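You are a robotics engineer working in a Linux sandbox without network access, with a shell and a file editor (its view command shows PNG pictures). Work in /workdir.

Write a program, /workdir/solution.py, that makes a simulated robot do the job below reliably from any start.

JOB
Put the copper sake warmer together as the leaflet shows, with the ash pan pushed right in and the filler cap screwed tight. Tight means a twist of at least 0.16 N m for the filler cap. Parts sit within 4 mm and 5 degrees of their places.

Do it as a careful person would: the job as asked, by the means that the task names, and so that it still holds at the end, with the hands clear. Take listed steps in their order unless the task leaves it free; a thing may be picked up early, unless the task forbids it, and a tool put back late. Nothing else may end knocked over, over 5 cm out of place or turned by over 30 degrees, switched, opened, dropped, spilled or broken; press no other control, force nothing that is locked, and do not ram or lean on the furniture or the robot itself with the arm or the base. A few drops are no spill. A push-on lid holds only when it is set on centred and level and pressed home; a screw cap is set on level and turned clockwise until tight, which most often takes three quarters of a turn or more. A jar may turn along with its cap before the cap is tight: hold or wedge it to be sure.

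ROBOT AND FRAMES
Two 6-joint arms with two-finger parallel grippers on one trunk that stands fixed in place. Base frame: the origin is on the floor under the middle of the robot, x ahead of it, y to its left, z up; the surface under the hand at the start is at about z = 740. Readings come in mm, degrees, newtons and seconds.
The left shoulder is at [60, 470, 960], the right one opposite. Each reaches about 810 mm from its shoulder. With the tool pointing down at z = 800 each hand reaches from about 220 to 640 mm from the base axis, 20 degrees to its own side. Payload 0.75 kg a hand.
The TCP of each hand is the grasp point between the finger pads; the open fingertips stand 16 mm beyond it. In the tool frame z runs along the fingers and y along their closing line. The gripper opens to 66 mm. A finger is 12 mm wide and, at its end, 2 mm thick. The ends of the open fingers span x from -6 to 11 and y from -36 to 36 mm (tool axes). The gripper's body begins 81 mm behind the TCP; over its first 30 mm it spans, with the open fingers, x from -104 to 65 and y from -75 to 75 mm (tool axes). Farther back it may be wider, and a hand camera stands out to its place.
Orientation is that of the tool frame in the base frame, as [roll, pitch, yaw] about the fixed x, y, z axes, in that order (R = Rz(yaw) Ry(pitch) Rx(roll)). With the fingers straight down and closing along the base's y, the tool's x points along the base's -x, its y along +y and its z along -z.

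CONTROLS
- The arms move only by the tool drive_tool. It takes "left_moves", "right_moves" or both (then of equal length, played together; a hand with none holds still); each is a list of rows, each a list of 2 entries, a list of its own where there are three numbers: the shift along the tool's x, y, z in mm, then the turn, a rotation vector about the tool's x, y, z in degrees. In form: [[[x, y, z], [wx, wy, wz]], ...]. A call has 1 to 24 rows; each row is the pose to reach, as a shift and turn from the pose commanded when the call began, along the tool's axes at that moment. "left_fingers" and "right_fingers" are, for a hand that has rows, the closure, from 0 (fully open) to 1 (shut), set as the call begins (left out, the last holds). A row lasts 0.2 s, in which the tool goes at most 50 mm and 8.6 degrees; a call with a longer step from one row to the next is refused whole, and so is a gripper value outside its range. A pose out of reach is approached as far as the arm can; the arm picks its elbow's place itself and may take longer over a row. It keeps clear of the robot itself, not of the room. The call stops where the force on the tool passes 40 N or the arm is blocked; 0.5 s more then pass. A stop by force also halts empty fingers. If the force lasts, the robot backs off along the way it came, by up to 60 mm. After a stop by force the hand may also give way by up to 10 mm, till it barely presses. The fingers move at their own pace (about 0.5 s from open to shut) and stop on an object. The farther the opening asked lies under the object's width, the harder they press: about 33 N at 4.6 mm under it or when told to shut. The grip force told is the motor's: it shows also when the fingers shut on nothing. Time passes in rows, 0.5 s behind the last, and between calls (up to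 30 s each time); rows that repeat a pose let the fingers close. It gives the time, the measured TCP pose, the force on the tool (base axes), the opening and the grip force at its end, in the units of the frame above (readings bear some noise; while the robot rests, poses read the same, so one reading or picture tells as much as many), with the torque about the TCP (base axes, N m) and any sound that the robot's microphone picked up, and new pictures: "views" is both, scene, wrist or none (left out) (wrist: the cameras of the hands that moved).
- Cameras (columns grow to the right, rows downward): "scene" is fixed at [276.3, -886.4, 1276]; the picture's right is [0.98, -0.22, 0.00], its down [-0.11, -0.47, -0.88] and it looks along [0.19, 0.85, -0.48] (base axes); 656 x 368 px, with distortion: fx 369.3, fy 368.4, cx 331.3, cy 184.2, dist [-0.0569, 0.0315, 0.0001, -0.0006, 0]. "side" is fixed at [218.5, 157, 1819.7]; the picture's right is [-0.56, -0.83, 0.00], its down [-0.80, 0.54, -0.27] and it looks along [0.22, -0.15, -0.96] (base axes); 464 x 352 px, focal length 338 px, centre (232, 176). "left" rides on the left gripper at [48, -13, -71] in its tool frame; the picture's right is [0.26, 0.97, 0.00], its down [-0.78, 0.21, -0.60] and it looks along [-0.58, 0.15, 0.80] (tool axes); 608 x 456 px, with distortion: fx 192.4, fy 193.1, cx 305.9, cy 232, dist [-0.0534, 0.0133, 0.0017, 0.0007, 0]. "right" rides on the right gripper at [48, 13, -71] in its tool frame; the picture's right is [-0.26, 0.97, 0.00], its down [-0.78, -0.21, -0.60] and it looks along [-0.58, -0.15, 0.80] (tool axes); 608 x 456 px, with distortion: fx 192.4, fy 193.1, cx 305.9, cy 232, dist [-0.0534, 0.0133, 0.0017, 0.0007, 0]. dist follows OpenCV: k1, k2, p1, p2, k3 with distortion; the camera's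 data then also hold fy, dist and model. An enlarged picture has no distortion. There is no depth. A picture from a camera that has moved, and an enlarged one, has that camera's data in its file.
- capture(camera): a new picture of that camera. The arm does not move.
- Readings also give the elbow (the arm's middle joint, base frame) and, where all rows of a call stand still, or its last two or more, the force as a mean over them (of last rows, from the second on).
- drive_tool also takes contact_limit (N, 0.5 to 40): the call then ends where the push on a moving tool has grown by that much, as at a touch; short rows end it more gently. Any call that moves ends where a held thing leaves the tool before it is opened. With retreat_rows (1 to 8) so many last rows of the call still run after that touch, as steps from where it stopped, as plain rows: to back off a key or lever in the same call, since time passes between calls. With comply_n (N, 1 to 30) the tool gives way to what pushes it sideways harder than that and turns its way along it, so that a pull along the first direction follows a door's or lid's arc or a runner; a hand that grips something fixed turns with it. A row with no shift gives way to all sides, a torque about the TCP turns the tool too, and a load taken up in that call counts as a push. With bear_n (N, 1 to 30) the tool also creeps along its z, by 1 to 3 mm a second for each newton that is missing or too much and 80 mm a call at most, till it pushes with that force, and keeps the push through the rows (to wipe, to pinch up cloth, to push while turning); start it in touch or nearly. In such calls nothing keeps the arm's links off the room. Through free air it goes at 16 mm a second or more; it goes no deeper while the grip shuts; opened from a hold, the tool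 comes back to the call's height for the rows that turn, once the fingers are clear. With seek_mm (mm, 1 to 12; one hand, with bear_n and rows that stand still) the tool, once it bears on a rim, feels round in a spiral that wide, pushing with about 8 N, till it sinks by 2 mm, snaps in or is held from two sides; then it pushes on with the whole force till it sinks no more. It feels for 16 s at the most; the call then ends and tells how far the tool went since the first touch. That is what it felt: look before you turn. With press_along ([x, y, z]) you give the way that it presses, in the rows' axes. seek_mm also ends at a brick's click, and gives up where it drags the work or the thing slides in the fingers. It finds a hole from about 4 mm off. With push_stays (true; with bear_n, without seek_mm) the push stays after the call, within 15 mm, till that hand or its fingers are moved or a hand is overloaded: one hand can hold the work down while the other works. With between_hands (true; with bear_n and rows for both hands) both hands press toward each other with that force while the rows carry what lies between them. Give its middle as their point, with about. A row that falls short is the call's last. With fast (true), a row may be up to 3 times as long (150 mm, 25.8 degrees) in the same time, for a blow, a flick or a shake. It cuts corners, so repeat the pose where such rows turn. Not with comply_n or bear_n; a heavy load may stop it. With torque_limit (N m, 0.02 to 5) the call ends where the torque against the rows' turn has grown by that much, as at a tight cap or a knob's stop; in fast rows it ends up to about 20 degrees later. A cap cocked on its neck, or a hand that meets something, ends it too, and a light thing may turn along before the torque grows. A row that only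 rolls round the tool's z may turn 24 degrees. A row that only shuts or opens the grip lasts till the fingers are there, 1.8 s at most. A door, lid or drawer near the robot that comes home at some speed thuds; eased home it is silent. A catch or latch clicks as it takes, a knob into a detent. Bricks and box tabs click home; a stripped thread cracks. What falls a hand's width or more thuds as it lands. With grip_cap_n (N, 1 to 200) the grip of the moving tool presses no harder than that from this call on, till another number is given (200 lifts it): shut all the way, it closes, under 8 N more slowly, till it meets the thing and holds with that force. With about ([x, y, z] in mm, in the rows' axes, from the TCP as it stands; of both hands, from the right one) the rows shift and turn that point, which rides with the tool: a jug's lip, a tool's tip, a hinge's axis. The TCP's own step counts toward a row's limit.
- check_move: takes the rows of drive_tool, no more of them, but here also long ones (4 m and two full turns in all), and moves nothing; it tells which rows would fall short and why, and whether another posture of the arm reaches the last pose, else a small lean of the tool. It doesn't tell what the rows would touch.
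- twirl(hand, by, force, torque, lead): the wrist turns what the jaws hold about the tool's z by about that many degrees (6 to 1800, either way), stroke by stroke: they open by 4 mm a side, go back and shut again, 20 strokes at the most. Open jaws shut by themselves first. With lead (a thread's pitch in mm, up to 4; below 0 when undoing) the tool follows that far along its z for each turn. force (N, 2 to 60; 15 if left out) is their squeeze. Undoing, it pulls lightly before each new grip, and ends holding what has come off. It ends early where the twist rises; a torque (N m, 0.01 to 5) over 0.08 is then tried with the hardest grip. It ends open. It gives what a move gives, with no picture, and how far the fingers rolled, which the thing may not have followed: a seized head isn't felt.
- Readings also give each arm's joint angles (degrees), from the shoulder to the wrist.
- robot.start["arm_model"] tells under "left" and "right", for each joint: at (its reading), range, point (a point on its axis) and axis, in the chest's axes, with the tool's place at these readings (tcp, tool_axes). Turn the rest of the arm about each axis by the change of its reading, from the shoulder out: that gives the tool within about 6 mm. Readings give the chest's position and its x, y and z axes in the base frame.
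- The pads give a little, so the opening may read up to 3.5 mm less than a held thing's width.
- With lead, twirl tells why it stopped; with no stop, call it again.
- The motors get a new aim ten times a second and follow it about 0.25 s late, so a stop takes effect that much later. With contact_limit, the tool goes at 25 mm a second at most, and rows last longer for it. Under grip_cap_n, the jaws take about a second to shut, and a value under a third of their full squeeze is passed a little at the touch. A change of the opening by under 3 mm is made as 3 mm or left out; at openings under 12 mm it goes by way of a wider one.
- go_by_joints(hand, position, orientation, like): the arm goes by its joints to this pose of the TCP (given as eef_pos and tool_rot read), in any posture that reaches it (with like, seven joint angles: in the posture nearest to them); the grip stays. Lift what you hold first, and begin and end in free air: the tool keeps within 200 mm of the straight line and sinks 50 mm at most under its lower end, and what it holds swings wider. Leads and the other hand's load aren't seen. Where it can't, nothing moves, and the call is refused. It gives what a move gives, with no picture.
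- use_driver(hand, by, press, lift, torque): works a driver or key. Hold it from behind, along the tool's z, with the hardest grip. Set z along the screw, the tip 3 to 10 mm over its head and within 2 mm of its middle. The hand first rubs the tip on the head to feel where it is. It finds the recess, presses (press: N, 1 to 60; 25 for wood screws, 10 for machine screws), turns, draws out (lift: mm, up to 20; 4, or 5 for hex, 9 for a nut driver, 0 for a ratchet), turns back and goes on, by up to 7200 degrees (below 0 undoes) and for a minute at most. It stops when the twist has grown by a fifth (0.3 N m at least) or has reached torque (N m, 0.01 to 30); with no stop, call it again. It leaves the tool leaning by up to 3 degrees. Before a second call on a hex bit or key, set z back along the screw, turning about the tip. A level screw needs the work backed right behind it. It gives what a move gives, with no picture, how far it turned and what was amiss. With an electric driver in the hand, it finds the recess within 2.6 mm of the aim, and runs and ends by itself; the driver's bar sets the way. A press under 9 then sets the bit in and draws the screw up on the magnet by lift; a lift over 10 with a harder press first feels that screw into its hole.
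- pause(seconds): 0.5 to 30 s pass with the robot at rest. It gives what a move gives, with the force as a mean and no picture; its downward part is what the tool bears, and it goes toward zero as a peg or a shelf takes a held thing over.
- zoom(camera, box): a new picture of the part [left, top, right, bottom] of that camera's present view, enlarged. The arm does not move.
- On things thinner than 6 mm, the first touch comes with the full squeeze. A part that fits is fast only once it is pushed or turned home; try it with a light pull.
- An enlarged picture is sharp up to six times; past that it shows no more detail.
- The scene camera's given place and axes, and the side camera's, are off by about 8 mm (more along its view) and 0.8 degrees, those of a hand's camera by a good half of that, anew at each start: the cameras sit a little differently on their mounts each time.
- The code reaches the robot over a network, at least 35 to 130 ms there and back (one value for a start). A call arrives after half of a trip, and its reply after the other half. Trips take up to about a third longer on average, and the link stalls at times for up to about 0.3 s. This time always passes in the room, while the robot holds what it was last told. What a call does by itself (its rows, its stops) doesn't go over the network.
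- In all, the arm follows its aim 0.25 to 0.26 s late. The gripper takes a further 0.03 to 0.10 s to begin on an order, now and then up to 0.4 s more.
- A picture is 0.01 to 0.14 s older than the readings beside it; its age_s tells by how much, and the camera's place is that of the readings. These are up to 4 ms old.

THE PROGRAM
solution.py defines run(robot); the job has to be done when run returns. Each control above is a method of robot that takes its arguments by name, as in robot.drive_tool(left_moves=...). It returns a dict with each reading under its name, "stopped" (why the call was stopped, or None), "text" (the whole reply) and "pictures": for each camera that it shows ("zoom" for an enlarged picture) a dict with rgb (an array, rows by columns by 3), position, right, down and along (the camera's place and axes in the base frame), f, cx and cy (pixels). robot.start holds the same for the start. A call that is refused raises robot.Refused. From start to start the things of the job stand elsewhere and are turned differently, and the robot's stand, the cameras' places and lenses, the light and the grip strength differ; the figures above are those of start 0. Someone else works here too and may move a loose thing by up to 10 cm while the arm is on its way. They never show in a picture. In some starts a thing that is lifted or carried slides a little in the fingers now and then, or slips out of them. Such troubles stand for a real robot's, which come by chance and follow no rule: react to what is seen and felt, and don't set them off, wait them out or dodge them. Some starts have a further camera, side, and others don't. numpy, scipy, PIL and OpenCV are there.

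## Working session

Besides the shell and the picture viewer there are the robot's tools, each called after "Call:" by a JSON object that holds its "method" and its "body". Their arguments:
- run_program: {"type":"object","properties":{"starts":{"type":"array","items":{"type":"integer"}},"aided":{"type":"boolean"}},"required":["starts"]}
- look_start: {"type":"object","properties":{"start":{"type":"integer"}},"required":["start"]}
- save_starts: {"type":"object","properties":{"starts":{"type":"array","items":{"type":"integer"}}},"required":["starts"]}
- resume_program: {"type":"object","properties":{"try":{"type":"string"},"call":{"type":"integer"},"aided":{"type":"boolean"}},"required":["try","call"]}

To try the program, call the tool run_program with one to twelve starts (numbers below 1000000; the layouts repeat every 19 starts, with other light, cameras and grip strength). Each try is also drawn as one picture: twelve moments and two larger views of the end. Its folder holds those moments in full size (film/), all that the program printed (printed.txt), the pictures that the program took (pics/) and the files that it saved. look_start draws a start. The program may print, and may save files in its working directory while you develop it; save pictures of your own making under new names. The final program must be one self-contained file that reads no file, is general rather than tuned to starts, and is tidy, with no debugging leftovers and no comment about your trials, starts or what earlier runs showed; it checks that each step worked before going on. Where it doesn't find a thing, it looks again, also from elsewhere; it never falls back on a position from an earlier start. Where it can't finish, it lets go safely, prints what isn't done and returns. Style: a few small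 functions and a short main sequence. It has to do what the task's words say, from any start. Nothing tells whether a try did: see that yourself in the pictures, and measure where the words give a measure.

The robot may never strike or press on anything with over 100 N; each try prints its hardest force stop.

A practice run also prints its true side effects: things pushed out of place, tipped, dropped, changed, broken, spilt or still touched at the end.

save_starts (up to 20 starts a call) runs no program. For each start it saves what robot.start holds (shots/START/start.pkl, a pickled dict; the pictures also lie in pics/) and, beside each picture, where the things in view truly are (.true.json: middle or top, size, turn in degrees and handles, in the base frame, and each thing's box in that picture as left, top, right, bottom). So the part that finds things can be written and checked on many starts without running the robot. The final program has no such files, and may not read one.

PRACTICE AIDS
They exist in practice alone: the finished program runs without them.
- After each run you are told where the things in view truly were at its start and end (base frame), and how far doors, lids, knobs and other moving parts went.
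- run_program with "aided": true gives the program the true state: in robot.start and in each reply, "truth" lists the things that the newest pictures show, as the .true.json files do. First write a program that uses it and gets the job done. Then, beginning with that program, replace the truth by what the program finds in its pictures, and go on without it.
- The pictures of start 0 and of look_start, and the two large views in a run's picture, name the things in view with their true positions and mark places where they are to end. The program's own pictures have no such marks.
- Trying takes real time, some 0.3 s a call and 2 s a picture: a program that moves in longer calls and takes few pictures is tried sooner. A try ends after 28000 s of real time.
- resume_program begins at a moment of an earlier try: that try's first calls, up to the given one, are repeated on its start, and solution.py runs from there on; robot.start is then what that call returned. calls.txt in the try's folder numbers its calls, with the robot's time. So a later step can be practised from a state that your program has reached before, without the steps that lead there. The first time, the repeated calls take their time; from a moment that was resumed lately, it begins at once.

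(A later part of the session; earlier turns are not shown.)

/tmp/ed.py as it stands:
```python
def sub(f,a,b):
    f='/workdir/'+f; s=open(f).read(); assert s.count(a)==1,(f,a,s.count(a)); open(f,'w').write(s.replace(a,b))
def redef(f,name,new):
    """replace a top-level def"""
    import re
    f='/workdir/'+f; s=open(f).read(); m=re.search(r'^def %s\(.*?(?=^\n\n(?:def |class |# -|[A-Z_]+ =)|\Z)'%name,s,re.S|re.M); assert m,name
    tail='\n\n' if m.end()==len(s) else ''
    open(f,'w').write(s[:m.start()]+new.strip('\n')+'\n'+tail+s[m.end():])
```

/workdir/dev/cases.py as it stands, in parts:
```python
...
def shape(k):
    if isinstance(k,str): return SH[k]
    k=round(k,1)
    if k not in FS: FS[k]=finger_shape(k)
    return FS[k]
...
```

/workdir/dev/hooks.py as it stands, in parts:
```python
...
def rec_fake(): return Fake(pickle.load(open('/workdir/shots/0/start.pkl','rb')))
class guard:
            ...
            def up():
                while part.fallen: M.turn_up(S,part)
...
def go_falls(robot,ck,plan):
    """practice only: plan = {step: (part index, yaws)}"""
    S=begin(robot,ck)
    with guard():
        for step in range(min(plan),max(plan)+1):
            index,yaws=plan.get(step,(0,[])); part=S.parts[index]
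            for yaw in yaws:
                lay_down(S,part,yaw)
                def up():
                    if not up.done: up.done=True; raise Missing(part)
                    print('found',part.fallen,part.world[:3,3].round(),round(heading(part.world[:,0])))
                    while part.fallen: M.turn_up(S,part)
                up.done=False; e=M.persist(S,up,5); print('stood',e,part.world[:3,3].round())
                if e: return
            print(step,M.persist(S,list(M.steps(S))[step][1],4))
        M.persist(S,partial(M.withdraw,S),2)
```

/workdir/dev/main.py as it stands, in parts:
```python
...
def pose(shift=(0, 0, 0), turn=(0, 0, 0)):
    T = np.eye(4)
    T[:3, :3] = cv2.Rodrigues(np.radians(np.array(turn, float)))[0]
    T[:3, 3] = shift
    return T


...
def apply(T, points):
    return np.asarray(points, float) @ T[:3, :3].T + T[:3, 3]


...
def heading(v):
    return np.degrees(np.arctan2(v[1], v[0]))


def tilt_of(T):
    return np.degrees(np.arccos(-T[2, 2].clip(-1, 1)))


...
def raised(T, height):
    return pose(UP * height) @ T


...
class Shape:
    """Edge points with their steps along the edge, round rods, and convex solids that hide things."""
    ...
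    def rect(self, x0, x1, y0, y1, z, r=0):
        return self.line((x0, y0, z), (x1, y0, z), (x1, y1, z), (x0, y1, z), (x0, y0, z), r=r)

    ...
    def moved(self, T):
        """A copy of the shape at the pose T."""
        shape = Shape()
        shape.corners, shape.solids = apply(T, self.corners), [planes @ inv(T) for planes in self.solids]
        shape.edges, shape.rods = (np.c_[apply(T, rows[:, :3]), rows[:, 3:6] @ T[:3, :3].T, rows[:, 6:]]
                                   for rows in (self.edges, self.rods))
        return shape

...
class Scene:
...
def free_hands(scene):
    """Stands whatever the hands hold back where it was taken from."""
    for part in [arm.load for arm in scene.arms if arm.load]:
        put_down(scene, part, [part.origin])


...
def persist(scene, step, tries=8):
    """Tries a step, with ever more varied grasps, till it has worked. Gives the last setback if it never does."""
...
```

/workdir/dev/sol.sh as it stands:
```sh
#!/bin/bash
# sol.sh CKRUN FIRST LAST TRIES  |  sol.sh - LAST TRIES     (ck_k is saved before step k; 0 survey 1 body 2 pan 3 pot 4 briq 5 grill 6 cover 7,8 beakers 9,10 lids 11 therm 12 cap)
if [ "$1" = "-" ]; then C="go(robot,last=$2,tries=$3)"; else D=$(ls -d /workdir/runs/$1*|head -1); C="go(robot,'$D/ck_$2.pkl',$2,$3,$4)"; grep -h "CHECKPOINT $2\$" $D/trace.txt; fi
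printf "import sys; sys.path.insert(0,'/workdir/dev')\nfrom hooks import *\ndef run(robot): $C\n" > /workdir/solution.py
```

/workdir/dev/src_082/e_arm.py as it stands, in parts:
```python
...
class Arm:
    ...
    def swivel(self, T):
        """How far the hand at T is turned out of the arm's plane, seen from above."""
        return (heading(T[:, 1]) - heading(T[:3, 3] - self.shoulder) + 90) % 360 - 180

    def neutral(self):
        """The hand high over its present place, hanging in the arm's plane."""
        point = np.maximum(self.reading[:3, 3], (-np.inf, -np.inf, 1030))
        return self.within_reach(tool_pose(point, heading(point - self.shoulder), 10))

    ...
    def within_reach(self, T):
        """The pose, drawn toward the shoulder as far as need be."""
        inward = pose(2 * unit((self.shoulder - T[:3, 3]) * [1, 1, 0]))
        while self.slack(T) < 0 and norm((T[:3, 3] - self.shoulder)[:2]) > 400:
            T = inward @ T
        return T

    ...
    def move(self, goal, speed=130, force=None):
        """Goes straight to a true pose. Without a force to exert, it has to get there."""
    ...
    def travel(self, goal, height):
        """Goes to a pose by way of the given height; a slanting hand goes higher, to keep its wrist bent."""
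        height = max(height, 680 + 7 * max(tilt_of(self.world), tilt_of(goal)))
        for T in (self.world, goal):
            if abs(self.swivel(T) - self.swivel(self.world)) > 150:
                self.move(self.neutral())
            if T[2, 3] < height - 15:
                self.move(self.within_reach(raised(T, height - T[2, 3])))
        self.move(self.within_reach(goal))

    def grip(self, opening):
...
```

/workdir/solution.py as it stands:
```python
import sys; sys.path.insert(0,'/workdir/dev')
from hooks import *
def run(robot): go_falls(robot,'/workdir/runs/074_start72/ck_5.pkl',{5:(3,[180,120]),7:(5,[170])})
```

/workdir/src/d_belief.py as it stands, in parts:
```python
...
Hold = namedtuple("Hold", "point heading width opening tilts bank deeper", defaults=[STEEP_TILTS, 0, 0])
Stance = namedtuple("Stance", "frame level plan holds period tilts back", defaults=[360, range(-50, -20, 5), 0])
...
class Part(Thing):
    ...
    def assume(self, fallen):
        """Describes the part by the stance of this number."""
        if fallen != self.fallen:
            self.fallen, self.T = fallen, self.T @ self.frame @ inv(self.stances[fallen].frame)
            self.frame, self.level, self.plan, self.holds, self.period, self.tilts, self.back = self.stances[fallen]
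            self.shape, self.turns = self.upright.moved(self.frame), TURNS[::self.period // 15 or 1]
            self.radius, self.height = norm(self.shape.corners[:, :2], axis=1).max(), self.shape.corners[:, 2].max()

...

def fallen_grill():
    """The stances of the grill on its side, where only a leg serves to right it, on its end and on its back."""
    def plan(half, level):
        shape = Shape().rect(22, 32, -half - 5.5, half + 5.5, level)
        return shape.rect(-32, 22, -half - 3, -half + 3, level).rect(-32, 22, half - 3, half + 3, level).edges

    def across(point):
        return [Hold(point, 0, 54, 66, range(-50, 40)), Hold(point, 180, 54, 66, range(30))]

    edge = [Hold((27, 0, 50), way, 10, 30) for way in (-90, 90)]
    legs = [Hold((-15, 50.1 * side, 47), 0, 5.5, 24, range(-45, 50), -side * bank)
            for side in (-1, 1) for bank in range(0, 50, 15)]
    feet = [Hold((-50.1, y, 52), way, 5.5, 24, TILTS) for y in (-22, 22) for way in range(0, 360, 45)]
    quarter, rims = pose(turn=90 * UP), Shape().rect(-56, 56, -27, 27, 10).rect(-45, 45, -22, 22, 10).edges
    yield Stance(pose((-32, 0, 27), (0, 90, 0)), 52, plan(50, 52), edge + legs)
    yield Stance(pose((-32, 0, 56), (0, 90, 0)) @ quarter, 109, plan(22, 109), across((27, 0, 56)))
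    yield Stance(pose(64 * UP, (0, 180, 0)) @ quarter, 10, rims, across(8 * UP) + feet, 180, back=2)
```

```bash
cd /workdir; grep -v "see l fingers\|discover" runs/089_start72/trace.txt | sed -n '22,200p' | sed 's/  */ /g; s/\[ /[/g; s/\. / /g; s/\.\]/]/g' | cut -c1-175 | tail -90
```

```text
#341 carry grill
#342 mv l [0 0 251] miss [-0.7 1.8 -2 0.3 0.3 0.3] F [-11 1 -7] w53.2 
#343 mv l [1 1 3] miss [2 0.6 4.3 -0.2 -0.4 0.3] F [5 -2 -2] w53.2 
#344 mv l [-1 1 -1] miss [-1.9 -0 -2.9 0.1 0.9 0.2] F [16 -7 5] w53.2 
#345 mv l [-5 -14 -1] miss [-1 0.2 -0.9 0.2 -0.1 -0.4] F [0 -0 3] w53.2 
#346 mv l [-4 -15 -0] miss [1.7 0.1 2 -0 -0.5 0.1] F [-13 1 -4] w53.2 
#347 mv l [-2 -0 -239] miss [0.2 -2.8 0.5 -0 -0.1 -0.4] F [-9 2 4] w53.2 
#348 see l grill 0.72 n283 [0.6 -0.7 0.2 -0.3 -0.6 -0.4]
#349 mv l [0 2 -25] miss [-1.4 -1.1 -0.3 0.1 0.3 -0.1] F [-0 1 3] w53.2 
#350 mv l [0 0 0] miss [0.1 -0 -0.1 0 0 0 ] F [-1 1 3] w53.2 
#351 grip 66 -> 66.1
#352 mv l [7 28 30] miss [1.2 -1.1 0.1 -0.4 -0.2 0.3] F [0 -1 -8] w66.1 
#353 see l grill 0.87 n167 [-1 -0.1 -0.4 -0.2 0.1 0.7]
#353 turn_up grill
#353 set_aside grill
#353 take left grill tilt15 hd0
#354 grip 66 -> 66.1
#355 mv l [0 0 231] miss [-0 0.5 1.7 0.1 0.1 0.1] F [2 -0 -5] w66.1 
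#356 mv l [-8 -27 -2] miss [-1 1.4 -1.6 0.1 -0.3 0 ] F [-12 5 -5] w66.1 
#357 mv l [1 -1 -183] miss [-2.1 -0.7 -0.3 0.2 0.2 -0.5] F [1 -1 3] w66.1 
#358 see l grill 0.65 n346 [0.2 -0.3 0.1 -0 0 -0.6]
#359 mv l [1 -1 -39] miss [-0.9 -1.1 -0.3 0.1 0.3 0.1] F [-2 0 4] w66.1 
#360 see l grill 0.75 n248 [-0.1 -0.3 0.2 -0 -0 0.3]
#361 mv l [-1 -9 -34] miss [1.7 0.7 0.8 0 -0 0 ] F [2 -1 4] w66.1 
#362 mv l [-2 -1 -1] miss [-0.1 -0.4 -0.6 0.1 -0 -0 ] F [12 -5 -5] w66.1 
#363 grip 0 -> 53.2
#364 mv l [0 0 60] miss [0.3 0.3 -1.8 0.1 0 0.3] F [2 -2 -9] w53.2 
#364 carry grill
#365 mv l [0 0 179] miss [-0.9 1.7 -3 -0.1 0.3 -0.1] F [-9 3 -7] w53.2 
#366 mv l [18 20 2] miss [-1.2 0.7 2.9 -0.1 -0.3 0.2] F [15 -6 2] w53.2 
#367 mv l [19 19 -1] miss [1.2 -1.3 1.3 -0.2 -0.1 -0.1] F [-13 6 -7] w53.2 
#368 mv l [-1 1 -214] miss [-0.8 0.8 1.6 0.3 0.1 -0 ] F [0 -2 4] w53.2 
#369 see l grill 0.68 n343 [0.7 -1.1 0.7 0 0 0 ]
#370 mv l [-0 1 -27] miss [0.3 -1.1 1.1 -0.1 0.1 0.1] F [0 -2 8] w53.2 
#371 mv l [0 0 0] miss [0 0 0 -0 -0 -0] F [-0 -0 7] w53.2 
#372 grip 66 -> 66.1
#373 mv l [-9 -2 44] miss [0.6 0.9 -2.1 -0 -0.4 -0.1] F [1 0 -8] w66.1 
#374 see l grill 0.41/0.42/0.40 n256 [-1.5 -0.8 -1.1 -0 -0.3 0.2]
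#374 take left grill tilt25 hd0
#375 grip 66 -> 66.1
#376 mv l [0 0 131] miss [-0.9 0.2 -0.7 -0.1 -0 0.4] F [2 -2 -6] w66.1 
#377 mv l [18 9 1] miss [1.5 0 1.6 -0.3 -1 -0.2] F [-1 -1 3] w66.1 
#378 mv l [10 -5 -104] miss [-4.7 -0.3 -3.5 0.3 1.2 -0.2] F [-5 1 3] w66.1 
#379 see l grill 0.48/0.48/0.48 n446 NO
#379 SETBACK the grill is not where it was
#379 recover
#380 mv l [0 0 0] miss [0.4 0.4 -1.4 0 -0 0 ] F [-20 6 -1] w66.1 
#381 grip 66 -> 66.1
#382 mv l [9 6 41] miss [1.8 -0.9 -0 -0.2 -0.2 0.1] F [-11 3 -1] w66.1 
#383 mv l [-18 8 66] miss [4.7 -1 -9 -0.1 -0.6 0.3] F [19 -6 -0] w66.1 SHORT joint 5 at its end 
#401 see l grill 0.53 n408 [0.9 0.5 0 0 -0.2 -0 ]
#401 draw_near
#401 turn_up grill
#401 take left grill tilt25 hd0
#402 grip 66 -> 66.1
#403 mv l [158 -106 -24] miss [0.7 1 -3.5 0.7 -0.5 0.2] F [-17 4 -3] w66.1 SHORT joint 5 at its end 
#404 mv l [7 -4 -99] miss [-1.7 1 -0.8 0.1 0.6 -0.2] F [2 -1 4] w66.1 
#405 see l grill 0.56/0.56/0.57 n442 [-1.8 -1.1 -0.4 -0.1 0.6 0.5]
#406 mv l [1 -2 -40] miss [-0.1 0.6 -1.6 -0.1 0.1 0.2] F [2 -1 4] w66.1 
#407 see l grill 0.56/0.56/0.56 n366 [0.2 0.2 -0.3 0 -0.2 -0.3]
#408 mv l [-15 -4 -31] miss [0 1.5 -1.1 0.1 0.4 0.2] F [23 -6 -5] w66.1 
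#409 mv l [-0 -1 1] miss [-0.2 -0 -1.2 -0.1 0.1 -0.1] F [17 -5 -5] w66.1 
#410 grip 0 -> 53.2
#411 mv l [0 0 60] miss [-0.3 0.3 -1.9 -0.2 -0.2 -0.3] F [4 -1 -8] w53.2 
#411 carry grill
#412 mv l [-71 33 275] miss [15.6 -6.7 -64 0.3 0.1 0.1] F [3 -1 -7] w53.2 SHORT joint 5 at its end 
#412 SETBACK the left arm does not get through
#412 recover
#413 mv l [-152 180 -23] miss [-4.6 2.6 8.5 -1.1 -1.8 -0.3] F [8 -1 4] w53.2 
#414 mv r [44 246 -17] miss [0.3 0.3 -3.7 -1 0.1 0.1] F [-6 -7 -2] w30.0 
#415 mv r [44 245 -13] miss [0.7 3.5 -4.6 -0.7 0 0.3] F [5 7 4] w30.0 
#416 see r body 0.83 n495 [-0.2 -1 -0.4 -0.1 0.1 -0 ]
#416 draw_near
#417 mv r [-43 -247 17] miss [-2 -3 2.4 0.9 -0.2 0.1] F [8 8 1] w30.0 
#418 mv r [-41 -244 15] miss [1.6 -0.4 -0 0.9 -0.3 -0.1] F [4 -0 -3] w30.0 
#418 take left grill tilt50 hd-145
#419 grip 24 -> 53.2
#420 mv l [-41 50 86] miss [8.3 -9.3 -20.2 9.9 -2.9 6.7] F [-5 -5 -7] w53.2 SHORT joint 5 at its end 
#421 see l grill 0.63 n302 [0 -1.7 0.7 -1.8 -0 0 ]
#422 mv l [-4 39 5] miss [5.7 -38.7 -5.7 22.4 -6.1 14.8] F [-4 -3 -4] w53.2 SHORT joint 5 at its end 
#422 File "/workdir/dev/main.py", line 1093, in take
 bring(arm.fingers, part.world @ before)
 ~~~~~^^^^^^^^^^^^^^^^^^^^^^^^^^^^^^^^^^
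 File "/workdir/dev/main.py", line 1080, in bring
 thing.carrier.move(T @ inv(thing.T), speed)
 ~~~~~~~~~~~~~~~~~~^^^^^^^^^^^^^^^^^^^^^^^^^
 File "/workdir/dev/main.py", line 760, in move
 raise Setback(f"the {self.name} arm does not get through")
main.Setback: the left arm does not get through
```

View /workdir/runs/089_start72/film.png

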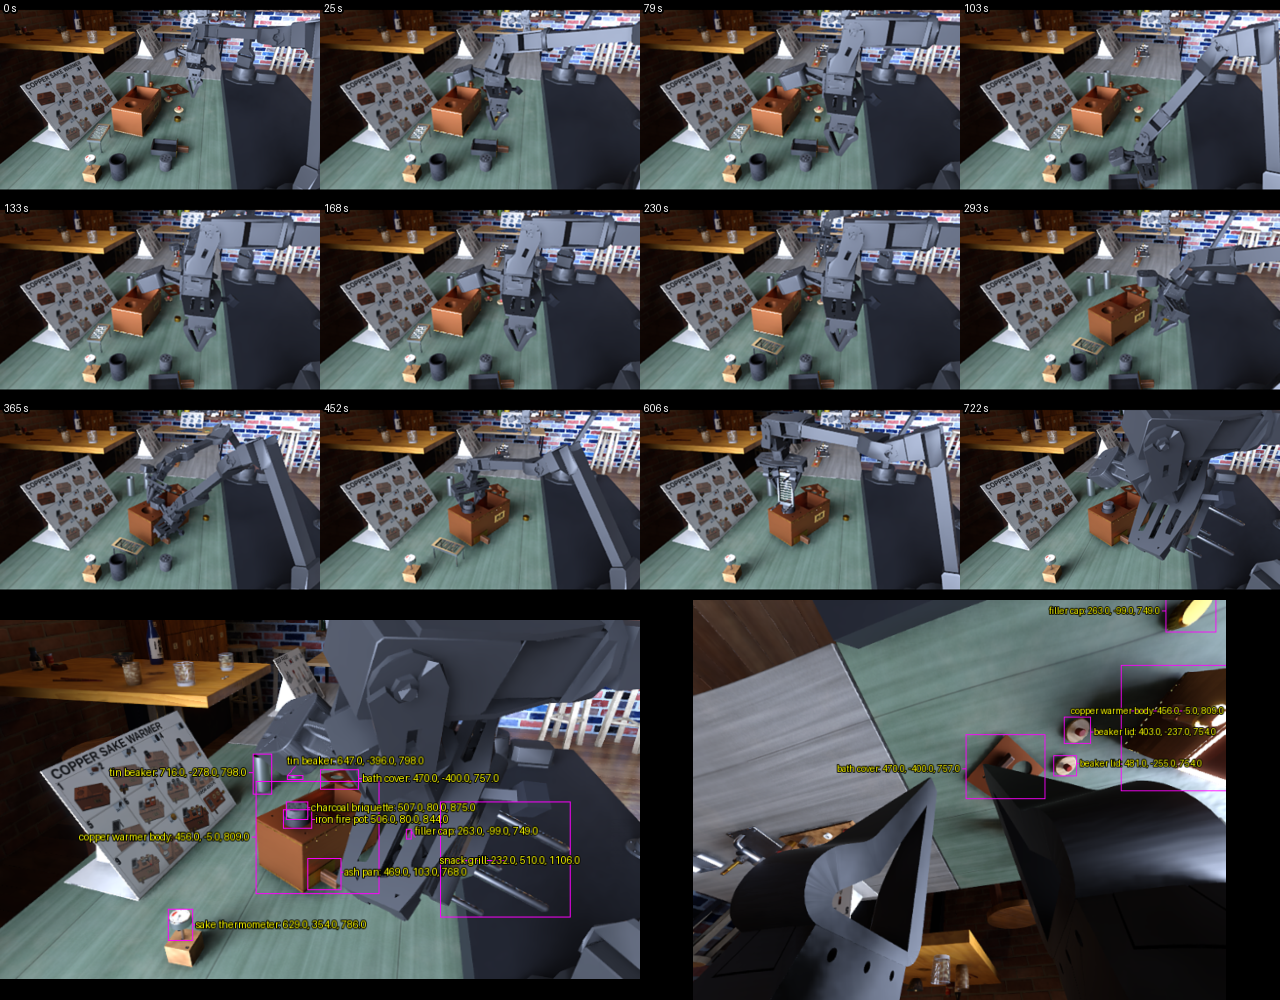

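```bash
cd /workdir/dev; cat > _e.py <<'E'
from ed import *
redef("src/d_belief.py","fallen_grill",'''
def fallen_grill():
    """The stances of the grill on its side, where only a leg serves to right it, on its end and on its back."""
    def lying(turn, half, rise, holds):
        lean = pose((22, 0, 0), (0, -heading((54, rise - half[1] - 2.85)), 0)) @ pose((-22, 0, 0))
        level, plan = rise + half[1] + 2, Shape()
        plan.rect(22, 32, -half[0] - 5.5, half[0] + 5.5, level)
        for y in (-half[0], half[0]):
            plan.rect(-32, 22, y - 3, y + 3, level)
        holds = [hold._replace(point=apply(lean, hold.point)) for hold in holds]
        return Stance(lean @ pose((-32, 0, rise), (0, 90, 0)) @ turn, level, plan.moved(lean).edges, holds)

    def across(point):
        return [Hold(point, 0, 54, 66, range(-50, 40)), Hold(point, 180, 54, 66, range(30))]

    edge = [Hold((27, 0, 50), way, 10, 30) for way in (-90, 90)]
    legs = [Hold((-15, 50.1 * side, 47), 0, 5.5, 24, range(-45, 50), -side * bank)
            for side in (-1, 1) for bank in range(0, 50, 15)]
    feet = [Hold((-50.1, y, 52), way, 5.5, 24, TILTS) for y in (-22, 22) for way in range(0, 360, 45)]
    quarter, rims = pose(turn=90 * UP), Shape().rect(-56, 56, -27, 27, 10).rect(-45, 45, -22, 22, 10).edges
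    yield lying(pose(), (50.1, 22), 27, edge + legs)
    yield lying(quarter, (22, 50.1), 56, across((27, 0, 56)))
    yield Stance(pose(64 * UP, (0, 180, 0)) @ quarter, 10, rims, across(8 * UP) + feet, 180, back=2)
''')
sub("src/d_belief.py","""    def lying(turn, half, rise, holds):
        lean = pose((22, 0, 0), (0, -heading((54, rise - half[1] - 2.85)), 0)) @ pose((-22, 0, 0))
        level, plan = rise + half[1] + 2, Shape()
        plan.rect(22, 32, -half[0] - 5.5, half[0] + 5.5, level)
        for y in (-half[0], half[0]):
            plan.rect(-32, 22, y - 3, y + 3, level)
""","""    def lying(turn, half, rise, slope, holds):
        lean, level = pose((22, 0, 0), (0, -slope, 0)) @ pose((-22, 0, 0)), 2 * rise - 3
        plan = Shape().rect(22, 32, -half - 5.5, half + 5.5, level)
        plan.rect(-32, 22, -half - 3, -half + 3, level).rect(-32, 22, half - 3, half + 3, level)
""")
sub("src/d_belief.py","lying(pose(), (50.1, 22), 27, edge + legs)","lying(pose(), 50, 27, 2.3, edge + legs)")
sub("src/d_belief.py","lying(quarter, (22, 50.1), 56, across","lying(quarter, 22, 56, 3.2, across")
sub("src/e_arm.py","""        height = max(height, 680 + 7 * max(tilt_of(self.world), tilt_of(goal)))
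        for T in (self.world, goal):
            if abs(self.swivel(T) - self.swivel(self.world)) > 150:
                self.move(self.neutral())
            if T[2, 3] < height - 15:
                self.move(self.within_reach(raised(T, height - T[2, 3])))
""","""        for T in (self.world, goal):
            if abs(self.swivel(T) - self.swivel(self.world)) > 150:
                self.move(self.neutral())
            rise = max(height, 680 + 7 * tilt_of(T)) - T[2, 3]
            if rise > 15:
                self.move(self.within_reach(raised(T, rise)))
""")
sub("dev/hooks.py","""                up.done=False; e=M.persist(S,up,5);""","""                    M.free_hands(S)
                up.done=False; e=M.persist(S,up,6);""")
E
python3 _e.py; cat > _t.py <<'E'
import os; os.chdir('/tmp')
import sys; sys.path.insert(0,'/workdir/dev')
from hooks import *
g=Scene(rec_fake()).grill
for k in range(4):
    g.assume(k); c=g.shape.corners; print(k,g.level,c.min(0).round(1),c.max(0).round(1),'feet low %.2f'%c[8:,2].min(),'frame low %.2f'%c[:8,2].min(),np.round(g.holds[0].point,1))
E
python3 _t.py
```

```text
0 64 [-27.  -56.    0.5] [27. 56. 64.] feet low 0.50 frame low 54.00 [ 0  0 60]
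1 51 [-33.5 -56.    0. ] [32.  56.  54.4] feet low 0.00 frame low 0.00 [25.   0.  50.2]
2 109 [-37.5 -27.    0. ] [ 32.   27.  112.4] feet low 0.06 frame low 0.00 [23.9  0.  56.2]
3 10 [-56. -27.   0.] [56.  27.  63.5] feet low 10.00 frame low 0.00 [0. 0. 8.]
```

Call:
{"method": "resume_program", "body": {"try": "074_start72", "call": 289}}

```text
start 72: the program ran to its end; ended at 1115 s after 365 calls; force stops 0; side effects: none; picture: runs/090_start72/film.png
truly, at the start (base frame, mm): copper warmer body middle [580.0, -50.0, 809.0], turned -97.0 degrees; ash pan middle [397.0, 162.0, 755.0], turned -85.0 degrees; iron fire pot middle [545.0, 327.0, 778.0], turned -95.0 degrees; charcoal briquette middle [397.0, 256.0, 763.0], turned -96.0 degrees; snack grill middle [684.0, 188.0, 772.0], turned 5.0 degrees; bath cover middle [470.0, -400.0, 757.0], turned -52.0 degrees; tin beaker middle [716.0, -278.0, 798.0], turned -123.0 degrees; beaker lid middle [405.0, -149.0, 754.0], turned -116.0 degrees; tin beaker middle [647.0, -396.0, 798.0], turned -113.0 degrees; beaker lid middle [481.0, -255.0, 754.0], turned -78.0 degrees; sake thermometer middle [629.0, 354.0, 786.0], turned -90.0 degrees; filler cap middle [400.0, -59.0, 749.0], turned -88.0 degrees
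truly, at the end (base frame, mm): copper warmer body middle [456.0, -5.0, 809.0], turned -121.0 degrees; ash pan middle [469.0, 103.0, 768.0], turned -121.0 degrees; iron fire pot middle [506.0, 80.0, 844.0], turned -123.0 degrees; charcoal briquette middle [507.0, 80.0, 875.0], turned -112.0 degrees; snack grill middle [507.0, 79.0, 882.0], turned -121.0 degrees; bath cover middle [443.0, -26.0, 876.0], turned -121.0 degrees; tin beaker middle [716.0, -278.0, 798.0], turned -123.0 degrees; beaker lid middle [403.0, -237.0, 754.0], turned -131.0 degrees; tin beaker middle [478.0, -10.0, 842.0], turned 1.0 degrees; beaker lid middle [481.0, -255.0, 754.0], turned -78.0 degrees; sake thermometer middle [629.0, 354.0, 786.0], turned -90.0 degrees; filler cap middle [263.0, -99.0, 749.0], turned -13.0 degrees
laid grill [542. 242. 760.] 180
Trying again, as the grill is not where it was.
found 1 [522. 236. 740.] 166
Trying again, as the grill is not where it was.
found 0 [478. 227. 740.] 12
stood None [478. 227. 740.]
laid grill [478. 227. 760.] 120
Trying again, as the grill is not where it was.
found 1 [477. 241. 740.] 121
Trying again, as the grill is not where it was.
found 0 [458. 231. 740.] 40
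stood None [458. 231. 740.]
5 None
6 None
laid beaker [ 563. -397.  757.] 170
Trying again, as the beaker is not where it was.
found 1 [ 495. -376.  740.] 167
stood None [ 498. -375.  740.]
7 None
```

```bash
cd /workdir; dev/sol.sh - 99 8
```

```text
(no output)
```

Call:
{"method": "run_program", "body": {"starts": [87,88,89,90,91,92,93,94,95,96,97,98]}}

```text
start 87: the program ran to its end; ended at 1041 s after 741 calls; force stops 0; side effects: none; picture: runs/091_start87/film.png
truly, at the start (base frame, mm): copper warmer body middle [604.0, -88.0, 809.0], turned -88.0 degrees; ash pan middle [407.0, 101.0, 755.0], turned -57.0 degrees; iron fire pot middle [557.0, 296.0, 778.0], turned -68.0 degrees; charcoal briquette middle [540.0, 177.0, 763.0], turned -58.0 degrees; snack grill middle [706.0, 211.0, 772.0], turned -25.0 degrees; bath cover middle [426.0, -351.0, 757.0], turned -87.0 degrees; tin beaker middle [658.0, -325.0, 798.0], turned -108.0 degrees; beaker lid middle [388.0, -132.0, 754.0], turned -101.0 degrees; tin beaker middle [622.0, -432.0, 798.0], turned -54.0 degrees; beaker lid middle [475.0, -140.0, 754.0], turned -66.0 degrees; sake thermometer middle [629.0, 354.0, 786.0], turned -90.0 degrees; filler cap middle [404.0, -35.0, 749.0], turned -118.0 degrees
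truly, at the end (base frame, mm): copper warmer body middle [459.0, -21.0, 809.0], turned -118.0 degrees; ash pan middle [465.0, 88.0, 768.0], turned -117.0 degrees; iron fire pot middle [504.0, 67.0, 844.0], turned -95.0 degrees; charcoal briquette middle [503.0, 67.0, 875.0], turned -27.0 degrees; snack grill middle [505.0, 66.0, 882.0], turned -118.0 degrees; bath cover middle [448.0, -44.0, 876.0], turned -117.0 degrees; tin beaker middle [453.0, -83.0, 842.0], turned -75.0 degrees; beaker lid middle [453.0, -83.0, 907.0], turned -84.0 degrees; tin beaker middle [483.0, -25.0, 842.0], turned -5.0 degrees; beaker lid middle [483.0, -25.0, 907.0], turned -93.0 degrees; sake thermometer middle [399.0, -59.0, 841.0], turned -118.0 degrees; filler cap middle [395.0, -143.0, 876.0], turned -109.0 degrees
Trying again, as the beaker binds.

start 88: the program ran to its end; ended at 1283 s after 842 calls; force stops 0; side effects: none; picture: runs/091_start88/film.png
truly, at the start (base frame, mm): copper warmer body middle [572.0, -37.0, 809.0], turned -85.0 degrees; ash pan middle [476.0, 184.0, 755.0], turned -97.0 degrees; iron fire pot middle [516.0, 319.0, 778.0], turned -81.0 degrees; charcoal briquette middle [347.0, 242.0, 763.0], turned -99.0 degrees; snack grill middle [729.0, 125.0, 772.0], turned 2.0 degrees; bath cover middle [449.0, -355.0, 757.0], turned -94.0 degrees; tin beaker middle [646.0, -295.0, 798.0], turned -91.0 degrees; beaker lid middle [412.0, -146.0, 754.0], turned -85.0 degrees; tin beaker middle [627.0, -449.0, 798.0], turned -109.0 degrees; beaker lid middle [373.0, -225.0, 754.0], turned -97.0 degrees; sake thermometer middle [629.0, 354.0, 786.0], turned -90.0 degrees; filler cap middle [394.0, -66.0, 749.0], turned -84.0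 degrees
truly, at the end (base frame, mm): copper warmer body middle [458.0, 8.0, 809.0], turned -120.0 degrees; ash pan middle [467.0, 117.0, 768.0], turned -120.0 degrees; iron fire pot middle [508.0, 94.0, 844.0], turned -113.0 degrees; charcoal briquette middle [509.0, 94.0, 875.0], turned -125.0 degrees; snack grill middle [508.0, 94.0, 882.0], turned -120.0 degrees; bath cover middle [445.0, -13.0, 876.0], turned -120.0 degrees; tin beaker middle [448.0, -54.0, 842.0], turned -60.0 degrees; beaker lid middle [448.0, -54.0, 907.0], turned -87.0 degrees; tin beaker middle [481.0, 4.0, 842.0], turned -61.0 degrees; beaker lid middle [481.0, 4.0, 907.0], turned -142.0 degrees; sake thermometer middle [395.0, -27.0, 841.0], turned -120.0 degrees; filler cap middle [389.0, -111.0, 876.0], turned 58.0 degrees
Trying again, as the grill is not where it was.
Trying again, as the beaker binds.
Trying again, as the beaker binds.
Trying again, as the beaker binds.
Trying again, as the thermometer does not line up.
Trying again, as the filler cap is not where it was.

start 89: the program ran to its end; ended at 1281 s after 785 calls; force stops 0; side effects: none; picture: runs/091_start89/film.png
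truly, at the start (base frame, mm): copper warmer body middle [600.0, 62.0, 809.0], turned -99.0 degrees; ash pan middle [407.0, 211.0, 755.0], turned -106.0 degrees; iron fire pot middle [551.0, 380.0, 778.0], turned -80.0 degrees; charcoal briquette middle [458.0, 393.0, 763.0], turned -109.0 degrees; snack grill middle [671.0, 320.0, 772.0], turned 5.0 degrees; bath cover middle [391.0, -273.0, 757.0], turned -107.0 degrees; tin beaker middle [529.0, -249.0, 798.0], turned -103.0 degrees; beaker lid middle [371.0, 26.0, 754.0], turned -91.0 degrees; tin beaker middle [675.0, -197.0, 798.0], turned -88.0 degrees; beaker lid middle [372.0, -61.0, 754.0], turned -97.0 degrees; sake thermometer middle [629.0, 454.0, 786.0], turned -90.0 degrees; filler cap middle [429.0, 102.0, 749.0], turned -89.0 degrees
truly, at the end (base frame, mm): copper warmer body middle [460.0, 1.0, 809.0], turned -111.0 degrees; ash pan middle [453.0, 110.0, 768.0], turned -111.0 degrees; iron fire pot middle [496.0, 93.0, 844.0], turned 53.0 degrees; charcoal briquette middle [496.0, 92.0, 875.0], turned -132.0 degrees; snack grill middle [496.0, 94.0, 882.0], turned -111.0 degrees; bath cover middle [451.0, -23.0, 876.0], turned -111.0 degrees; tin beaker middle [485.0, -1.0, 842.0], turned -95.0 degrees; beaker lid middle [461.0, -62.0, 907.0], turned -112.0 degrees; tin beaker middle [461.0, -62.0, 842.0], turned -79.0 degrees; beaker lid middle [485.0, -1.0, 907.0], turned -82.0 degrees; sake thermometer middle [405.0, -44.0, 841.0], turned -110.0 degrees; filler cap middle [411.0, -128.0, 876.0], turned -95.0 degrees
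Trying again, as the fire pot is not where it was.
Trying again, as the beaker binds.
Trying again, as the beaker binds.
Trying again, as the beaker binds.

start 90: the program ran to its end; ended at 916 s after 626 calls; force stops 0; side effects: none; picture: runs/091_start90/film.png
truly, at the start (base frame, mm): copper warmer body middle [628.0, -79.0, 809.0], turned -77.0 degrees; ash pan middle [478.0, 185.0, 755.0], turned -71.0 degrees; iron fire pot middle [554.0, 314.0, 778.0], turned -72.0 degrees; charcoal briquette middle [326.0, 233.0, 763.0], turned -59.0 degrees; snack grill middle [689.0, 204.0, 772.0], turned 18.0 degrees; bath cover middle [424.0, -345.0, 757.0], turned -89.0 degrees; tin beaker middle [554.0, -303.0, 798.0], turned -82.0 degrees; beaker lid middle [377.0, -32.0, 754.0], turned -75.0 degrees; tin beaker middle [699.0, -417.0, 798.0], turned -123.0 degrees; beaker lid middle [397.0, -131.0, 754.0], turned -68.0 degrees; sake thermometer middle [629.0, 354.0, 786.0], turned -90.0 degrees; filler cap middle [450.0, -5.0, 749.0], turned -107.0 degrees
truly, at the end (base frame, mm): copper warmer body middle [464.0, -26.0, 809.0], turned -121.0 degrees; ash pan middle [477.0, 83.0, 768.0], turned -121.0 degrees; iron fire pot middle [517.0, 59.0, 844.0], turned -97.0 degrees; charcoal briquette middle [518.0, 58.0, 875.0], turned -60.0 degrees; snack grill middle [517.0, 60.0, 882.0], turned 59.0 degrees; bath cover middle [452.0, -47.0, 876.0], turned -121.0 degrees; tin beaker middle [490.0, -30.0, 842.0], turned -54.0 degrees; beaker lid middle [489.0, -31.0, 907.0], turned -93.0 degrees; tin beaker middle [455.0, -88.0, 842.0], turned -80.0 degrees; beaker lid middle [454.0, -88.0, 907.0], turned -69.0 degrees; sake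 thermometer middle [402.0, -59.0, 841.0], turned -120.0 degrees; filler cap middle [393.0, -143.0, 876.0], turned -70.0 degrees
Trying again, as the beaker lid is not where it was.
Trying again, as the bath cover is not where it was.

start 91: the program ran to its end; ended at 1192 s after 762 calls; force stops 0; side effects: none; picture: runs/091_start91/film.png
truly, at the start (base frame, mm): copper warmer body middle [580.0, -50.0, 809.0], turned -97.0 degrees; ash pan middle [397.0, 162.0, 755.0], turned -85.0 degrees; iron fire pot middle [545.0, 327.0, 778.0], turned -95.0 degrees; charcoal briquette middle [397.0, 256.0, 763.0], turned -96.0 degrees; snack grill middle [684.0, 188.0, 772.0], turned 5.0 degrees; bath cover middle [470.0, -400.0, 757.0], turned -52.0 degrees; tin beaker middle [716.0, -278.0, 798.0], turned -123.0 degrees; beaker lid middle [405.0, -149.0, 754.0], turned -116.0 degrees; tin beaker middle [647.0, -396.0, 798.0], turned -113.0 degrees; beaker lid middle [481.0, -255.0, 754.0], turned -78.0 degrees; sake thermometer middle [629.0, 354.0, 786.0], turned -90.0 degrees; filler cap middle [400.0, -59.0, 749.0], turned -88.0 degrees
truly, at the end (base frame, mm): copper warmer body middle [461.0, -11.0, 809.0], turned -122.0 degrees; ash pan middle [476.0, 97.0, 768.0], turned -122.0 degrees; iron fire pot middle [514.0, 74.0, 844.0], turned -126.0 degrees; charcoal briquette middle [514.0, 74.0, 875.0], turned -113.0 degrees; snack grill middle [514.0, 74.0, 882.0], turned 58.0 degrees; bath cover middle [448.0, -31.0, 876.0], turned -122.0 degrees; tin beaker middle [451.0, -70.0, 842.0], turned -93.0 degrees; beaker lid middle [451.0, -70.0, 907.0], turned -139.0 degrees; tin beaker middle [486.0, -14.0, 842.0], turned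 -75.0 degrees; beaker lid middle [486.0, -14.0, 907.0], turned -65.0 degrees; sake thermometer middle [398.0, -43.0, 841.0], turned -122.0 degrees; filler cap middle [388.0, -127.0, 876.0], turned 46.0 degrees
Trying again, as the beaker binds.
Trying again, as the beaker is not where it was.
Trying again, as the beaker is out of reach.
Trying again, as the left arm does not get through.
Trying again, as the beaker is not where it was.

start 92: the program ran to its end; ended at 823 s after 472 calls; force stops 0; side effects: none; picture: runs/091_start92/film.png
truly, at the start (base frame, mm): copper warmer body middle [602.0, -95.0, 809.0], turned -71.0 degrees; ash pan middle [486.0, 143.0, 755.0], turned -83.0 degrees; iron fire pot middle [528.0, 336.0, 778.0], turned -104.0 degrees; charcoal briquette middle [527.0, 258.0, 763.0], turned -89.0 degrees; snack grill middle [649.0, 168.0, 772.0], turned -7.0 degrees; bath cover middle [463.0, -401.0, 757.0], turned -79.0 degrees; tin beaker middle [618.0, -319.0, 798.0], turned -87.0 degrees; beaker lid middle [420.0, -146.0, 754.0], turned -75.0 degrees; tin beaker middle [675.0, -391.0, 798.0], turned -82.0 degrees; beaker lid middle [319.0, -110.0, 754.0], turned -98.0 degrees; sake thermometer middle [629.0, 354.0, 786.0], turned -90.0 degrees; filler cap middle [410.0, 7.0, 749.0], turned -79.0 degrees
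truly, at the end (base frame, mm): copper warmer body middle [464.0, -18.0, 809.0], turned -119.0 degrees; ash pan middle [472.0, 91.0, 768.0], turned -119.0 degrees; iron fire pot middle [510.0, 70.0, 844.0], turned -132.0 degrees; charcoal briquette middle [509.0, 71.0, 875.0], turned -102.0 degrees; snack grill middle [604.0, 478.0, 772.0], turned -120.0 degrees; bath cover middle [463.0, -401.0, 757.0], turned -79.0 degrees; tin beaker middle [618.0, -319.0, 798.0], turned -87.0 degrees; beaker lid middle [398.0, -240.0, 754.0], turned -90.0 degrees; tin beaker middle [675.0, -391.0, 798.0], turned -82.0 degrees; beaker lid middle [260.0, -101.0, 754.0], turned -38.0 degrees; sake thermometer middle [629.0, 354.0, 786.0], turned -90.0 degrees; filler cap middle [281.0, -180.0, 749.0], turned -47.0 degrees
Trying again, as the grill is not where it was.
Trying again, as the ash pan is not where it was.
Trying again, as the left arm does not get through.
Trying again, as the left arm does not get through.
Trying again, as the left arm does not get through.
Trying again, as the left arm does not get through.
Trying again, as the left arm does not get through.
Trying again, as the left arm does not get through.
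Trying again, as the left arm does not get through.
GAVE UP the grill #468 the left arm does not get through

start 93: the program ran to its end; ended at 1005 s after 640 calls; force stops 0; side effects: none; picture: runs/091_start93/film.png
truly, at the start (base frame, mm): copper warmer body middle [613.0, -89.0, 809.0], turned -78.0 degrees; ash pan middle [426.0, 189.0, 755.0], turned -98.0 degrees; iron fire pot middle [526.0, 333.0, 778.0], turned -80.0 degrees; charcoal briquette middle [414.0, 282.0, 763.0], turned -73.0 degrees; snack grill middle [639.0, 253.0, 772.0], turned -14.0 degrees; bath cover middle [441.0, -354.0, 757.0], turned -98.0 degrees; tin beaker middle [682.0, -325.0, 798.0], turned -71.0 degrees; beaker lid middle [357.0, -17.0, 754.0], turned -75.0 degrees; tin beaker middle [571.0, -438.0, 798.0], turned -58.0 degrees; beaker lid middle [391.0, -111.0, 754.0], turned -81.0 degrees; sake thermometer middle [629.0, 354.0, 786.0], turned -90.0 degrees; filler cap middle [446.0, -31.0, 749.0], turned -109.0 degrees
truly, at the end (base frame, mm): copper warmer body middle [456.0, -18.0, 809.0], turned -122.0 degrees; ash pan middle [470.0, 90.0, 768.0], turned -122.0 degrees; iron fire pot middle [507.0, 67.0, 844.0], turned -112.0 degrees; charcoal briquette middle [507.0, 67.0, 875.0], turned -91.0 degrees; snack grill middle [509.0, 67.0, 882.0], turned -122.0 degrees; bath cover middle [443.0, -39.0, 876.0], turned -121.0 degrees; tin beaker middle [447.0, -78.0, 842.0], turned -38.0 degrees; beaker lid middle [480.0, -23.0, 907.0], turned -91.0 degrees; tin beaker middle [480.0, -22.0, 842.0], turned -15.0 degrees; beaker lid middle [446.0, -79.0, 907.0], turned -88.0 degrees; sake thermometer middle [393.0, -51.0, 841.0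], turned -121.0 degrees; filler cap middle [383.0, -135.0, 876.0], turned -78.0 degrees
Trying again, as the grill is not where it was.

start 94: the program ran to its end; ended at 864 s after 577 calls; force stops 0; side effects: none; picture: runs/091_start94/film.png
truly, at the start (base frame, mm): copper warmer body middle [592.0, -54.0, 809.0], turned -82.0 degrees; ash pan middle [387.0, 102.0, 755.0], turned -96.0 degrees; iron fire pot middle [516.0, 306.0, 778.0], turned -101.0 degrees; charcoal briquette middle [543.0, 194.0, 763.0], turned -109.0 degrees; snack grill middle [653.0, 243.0, 772.0], turned 4.0 degrees; bath cover middle [491.0, -398.0, 757.0], turned -91.0 degrees; tin beaker middle [635.0, -288.0, 798.0], turned -121.0 degrees; beaker lid middle [401.0, -77.0, 754.0], turned -60.0 degrees; tin beaker middle [632.0, -374.0, 798.0], turned -61.0 degrees; beaker lid middle [339.0, -176.0, 754.0], turned -83.0 degrees; sake thermometer middle [629.0, 354.0, 786.0], turned -90.0 degrees; filler cap middle [413.0, 11.0, 749.0], turned -105.0 degrees
truly, at the end (base frame, mm): copper warmer body middle [449.0, -28.0, 809.0], turned -117.0 degrees; ash pan middle [455.0, 80.0, 768.0], turned -117.0 degrees; iron fire pot middle [493.0, 61.0, 844.0], turned -130.0 degrees; charcoal briquette middle [494.0, 61.0, 875.0], turned -121.0 degrees; snack grill middle [495.0, 60.0, 882.0], turned 63.0 degrees; bath cover middle [439.0, -51.0, 876.0], turned -117.0 degrees; tin beaker middle [444.0, -91.0, 842.0], turned -87.0 degrees; beaker lid middle [475.0, -31.0, 907.0], turned -57.0 degrees; tin beaker middle [475.0, -31.0, 842.0], turned -28.0 degrees; beaker lid middle [445.0, -91.0, 908.0], turned -82.0 degrees; sake thermometer middle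 [390.0, -67.0, 841.0], turned -117.0 degrees; filler cap middle [387.0, -151.0, 876.0], turned 17.0 degrees

start 95: the program ran to its end; ended at 388 s after 195 calls; force stops 0; side effects: none; picture: runs/091_start95/film.png
truly, at the start (base frame, mm): copper warmer body middle [568.0, -74.0, 809.0], turned -84.0 degrees; ash pan middle [412.0, 155.0, 755.0], turned -95.0 degrees; iron fire pot middle [546.0, 289.0, 778.0], turned -104.0 degrees; charcoal briquette middle [412.0, 253.0, 763.0], turned -69.0 degrees; snack grill middle [594.0, 175.0, 772.0], turned 5.0 degrees; bath cover middle [380.0, -368.0, 757.0], turned -106.0 degrees; tin beaker middle [607.0, -323.0, 798.0], turned -64.0 degrees; beaker lid middle [387.0, -62.0, 754.0], turned -103.0 degrees; tin beaker middle [611.0, -430.0, 798.0], turned -95.0 degrees; beaker lid middle [411.0, -153.0, 754.0], turned -59.0 degrees; sake thermometer middle [629.0, 354.0, 786.0], turned -90.0 degrees; filler cap middle [433.0, 33.0, 749.0], turned -89.0 degrees; sake warmer leaflet middle [803.0, -148.0, 873.0], turned -93.0 degrees
truly, at the end (base frame, mm): copper warmer body middle [455.0, -7.0, 809.0], turned -119.0 degrees; ash pan middle [425.0, 326.0, 755.0], turned -5.0 degrees; iron fire pot middle [546.0, 289.0, 778.0], turned -104.0 degrees; charcoal briquette middle [453.0, 231.0, 763.0], turned -120.0 degrees; snack grill middle [595.0, 199.0, 772.0], turned 1.0 degrees; bath cover middle [380.0, -368.0, 757.0], turned -106.0 degrees; tin beaker middle [607.0, -323.0, 798.0], turned -64.0 degrees; beaker lid middle [261.0, -100.0, 754.0], turned -28.0 degrees; tin beaker middle [611.0, -430.0, 798.0], turned -95.0 degrees; beaker lid middle [401.0, -241.0,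 754.0], turned -74.0 degrees; sake thermometer middle [629.0, 354.0, 786.0], turned -90.0 degrees; filler cap middle [281.0, -178.0, 749.0], turned -29.0 degrees
Trying again, as the ash pan is not where it was.
Trying again, as the grill is not where it was.
Trying again, as the ash pan is out of reach.
Trying again, as the ash pan is out of reach.
Trying again, as the ash pan is out of reach.
Trying again, as the ash pan is out of reach.
Trying again, as the ash pan is out of reach.
Trying again, as the ash pan is out of reach.
Trying again, as the ash pan is out of reach.
GAVE UP the ash pan #194 the ash pan is out of reach

start 96: the program ran to its end; ended at 921 s after 612 calls; force stops 0; side effects: none; picture: runs/091_start96/film.png
truly, at the start (base frame, mm): copper warmer body middle [631.0, -73.0, 809.0], turned -67.0 degrees; ash pan middle [512.0, 196.0, 755.0], turned -87.0 degrees; iron fire pot middle [527.0, 335.0, 778.0], turned -92.0 degrees; charcoal briquette middle [417.0, 305.0, 763.0], turned -114.0 degrees; snack grill middle [697.0, 223.0, 772.0], turned 25.0 degrees; bath cover middle [433.0, -392.0, 757.0], turned -110.0 degrees; tin beaker middle [618.0, -300.0, 798.0], turned -73.0 degrees; beaker lid middle [346.0, -24.0, 754.0], turned -118.0 degrees; tin beaker middle [629.0, -419.0, 798.0], turned -114.0 degrees; beaker lid middle [356.0, -192.0, 754.0], turned -91.0 degrees; sake thermometer middle [629.0, 354.0, 786.0], turned -90.0 degrees; filler cap middle [427.0, 29.0, 749.0], turned -97.0 degrees
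truly, at the end (base frame, mm): copper warmer body middle [464.0, 13.0, 809.0], turned -120.0 degrees; ash pan middle [475.0, 121.0, 768.0], turned -120.0 degrees; iron fire pot middle [513.0, 99.0, 844.0], turned -120.0 degrees; charcoal briquette middle [512.0, 99.0, 875.0], turned -129.0 degrees; snack grill middle [514.0, 99.0, 882.0], turned 60.0 degrees; bath cover middle [453.0, -8.0, 876.0], turned -120.0 degrees; tin beaker middle [490.0, 9.0, 842.0], turned -44.0 degrees; beaker lid middle [489.0, 9.0, 907.0], turned -119.0 degrees; tin beaker middle [457.0, -48.0, 842.0], turned -69.0 degrees; beaker lid middle [457.0, -47.0, 907.0], turned -91.0 degrees; sake thermometer middle [403.0, -22.0, 841.0], turned -120.0 degrees; filler cap middle [395.0, -106.0, 876.0], turned -17.0 degrees
Trying again, as the fire pot is not where it was.
Trying again, as the bath cover is not where it was.
Trying again, as the filler cap is not where it was.

start 97: the program ran to its end; ended at 929 s after 636 calls; force stops 0; side effects: none; picture: runs/091_start97/film.png
truly, at the start (base frame, mm): copper warmer body middle [563.0, -55.0, 809.0], turned -94.0 degrees; ash pan middle [530.0, 188.0, 755.0], turned -90.0 degrees; iron fire pot middle [527.0, 315.0, 778.0], turned -111.0 degrees; charcoal briquette middle [328.0, 192.0, 763.0], turned -103.0 degrees; snack grill middle [739.0, 222.0, 772.0], turned 12.0 degrees; bath cover middle [452.0, -389.0, 757.0], turned -75.0 degrees; tin beaker middle [588.0, -270.0, 798.0], turned -110.0 degrees; beaker lid middle [352.0, -30.0, 754.0], turned -88.0 degrees; tin beaker middle [632.0, -370.0, 798.0], turned -112.0 degrees; beaker lid middle [346.0, -107.0, 754.0], turned -79.0 degrees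; sake thermometer middle [629.0, 354.0, 786.0], turned -90.0 degrees; filler cap middle [413.0, -46.0, 749.0], turned -99.0 degrees
truly, at the end (base frame, mm): copper warmer body middle [464.0, -38.0, 809.0], turned -116.0 degrees; ash pan middle [466.0, 70.0, 768.0], turned -116.0 degrees; iron fire pot middle [506.0, 51.0, 844.0], turned -136.0 degrees; charcoal briquette middle [507.0, 51.0, 875.0], turned -96.0 degrees; snack grill middle [507.0, 51.0, 882.0], turned -116.0 degrees; bath cover middle [453.0, -61.0, 876.0], turned -116.0 degrees; tin beaker middle [488.0, -42.0, 842.0], turned -78.0 degrees; beaker lid middle [459.0, -102.0, 907.0], turned -108.0 degrees; tin beaker middle [459.0, -102.0, 842.0], turned -92.0 degrees; beaker lid middle [488.0, -42.0, 907.0], turned -118.0 degrees; sake thermometer middle [405.0, -79.0, 841.0], turned -121.0 degrees; filler cap middle [404.0, -163.0, 876.0], turned -119.0 degrees

start 98: the program ran to its end; ended at 1108 s after 718 calls; force stops 0; side effects: none; picture: runs/091_start98/film.png
truly, at the start (base frame, mm): copper warmer body middle [656.0, 55.0, 809.0], turned -95.0 degrees; ash pan middle [390.0, 239.0, 755.0], turned -87.0 degrees; iron fire pot middle [529.0, 416.0, 778.0], turned -115.0 degrees; charcoal briquette middle [459.0, 324.0, 763.0], turned -98.0 degrees; snack grill middle [702.0, 308.0, 772.0], turned 10.0 degrees; bath cover middle [470.0, -297.0, 757.0], turned -125.0 degrees; tin beaker middle [617.0, -195.0, 798.0], turned -96.0 degrees; beaker lid middle [352.0, 74.0, 754.0], turned -106.0 degrees; tin beaker middle [616.0, -316.0, 798.0], turned -83.0 degrees; beaker lid middle [373.0, -79.0, 754.0], turned -53.0 degrees; sake thermometer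 middle [629.0, 454.0, 786.0], turned -90.0 degrees; filler cap middle [468.0, 67.0, 749.0], turned -66.0 degrees
truly, at the end (base frame, mm): copper warmer body middle [467.0, -3.0, 809.0], turned -110.0 degrees; ash pan middle [460.0, 106.0, 768.0], turned -110.0 degrees; iron fire pot middle [501.0, 91.0, 844.0], turned -151.0 degrees; charcoal briquette middle [502.0, 90.0, 875.0], turned 149.0 degrees; snack grill middle [502.0, 90.0, 882.0], turned -110.0 degrees; bath cover middle [460.0, -26.0, 876.0], turned -110.0 degrees; tin beaker middle [494.0, -2.0, 842.0], turned -88.0 degrees; beaker lid middle [470.0, -66.0, 907.0], turned -125.0 degrees; tin beaker middle [470.0, -66.0, 842.0], turned -59.0 degrees; beaker lid middle [493.0, -3.0, 907.0], turned -103.0 degrees; sake thermometer middle [413.0, -48.0, 841.0], turned -111.0 degrees; filler cap middle [420.0, -132.0, 876.0], turned -11.0 degrees
Trying again, as the briquette is not where it was.
Trying again, as the briquette is not where it was.
```

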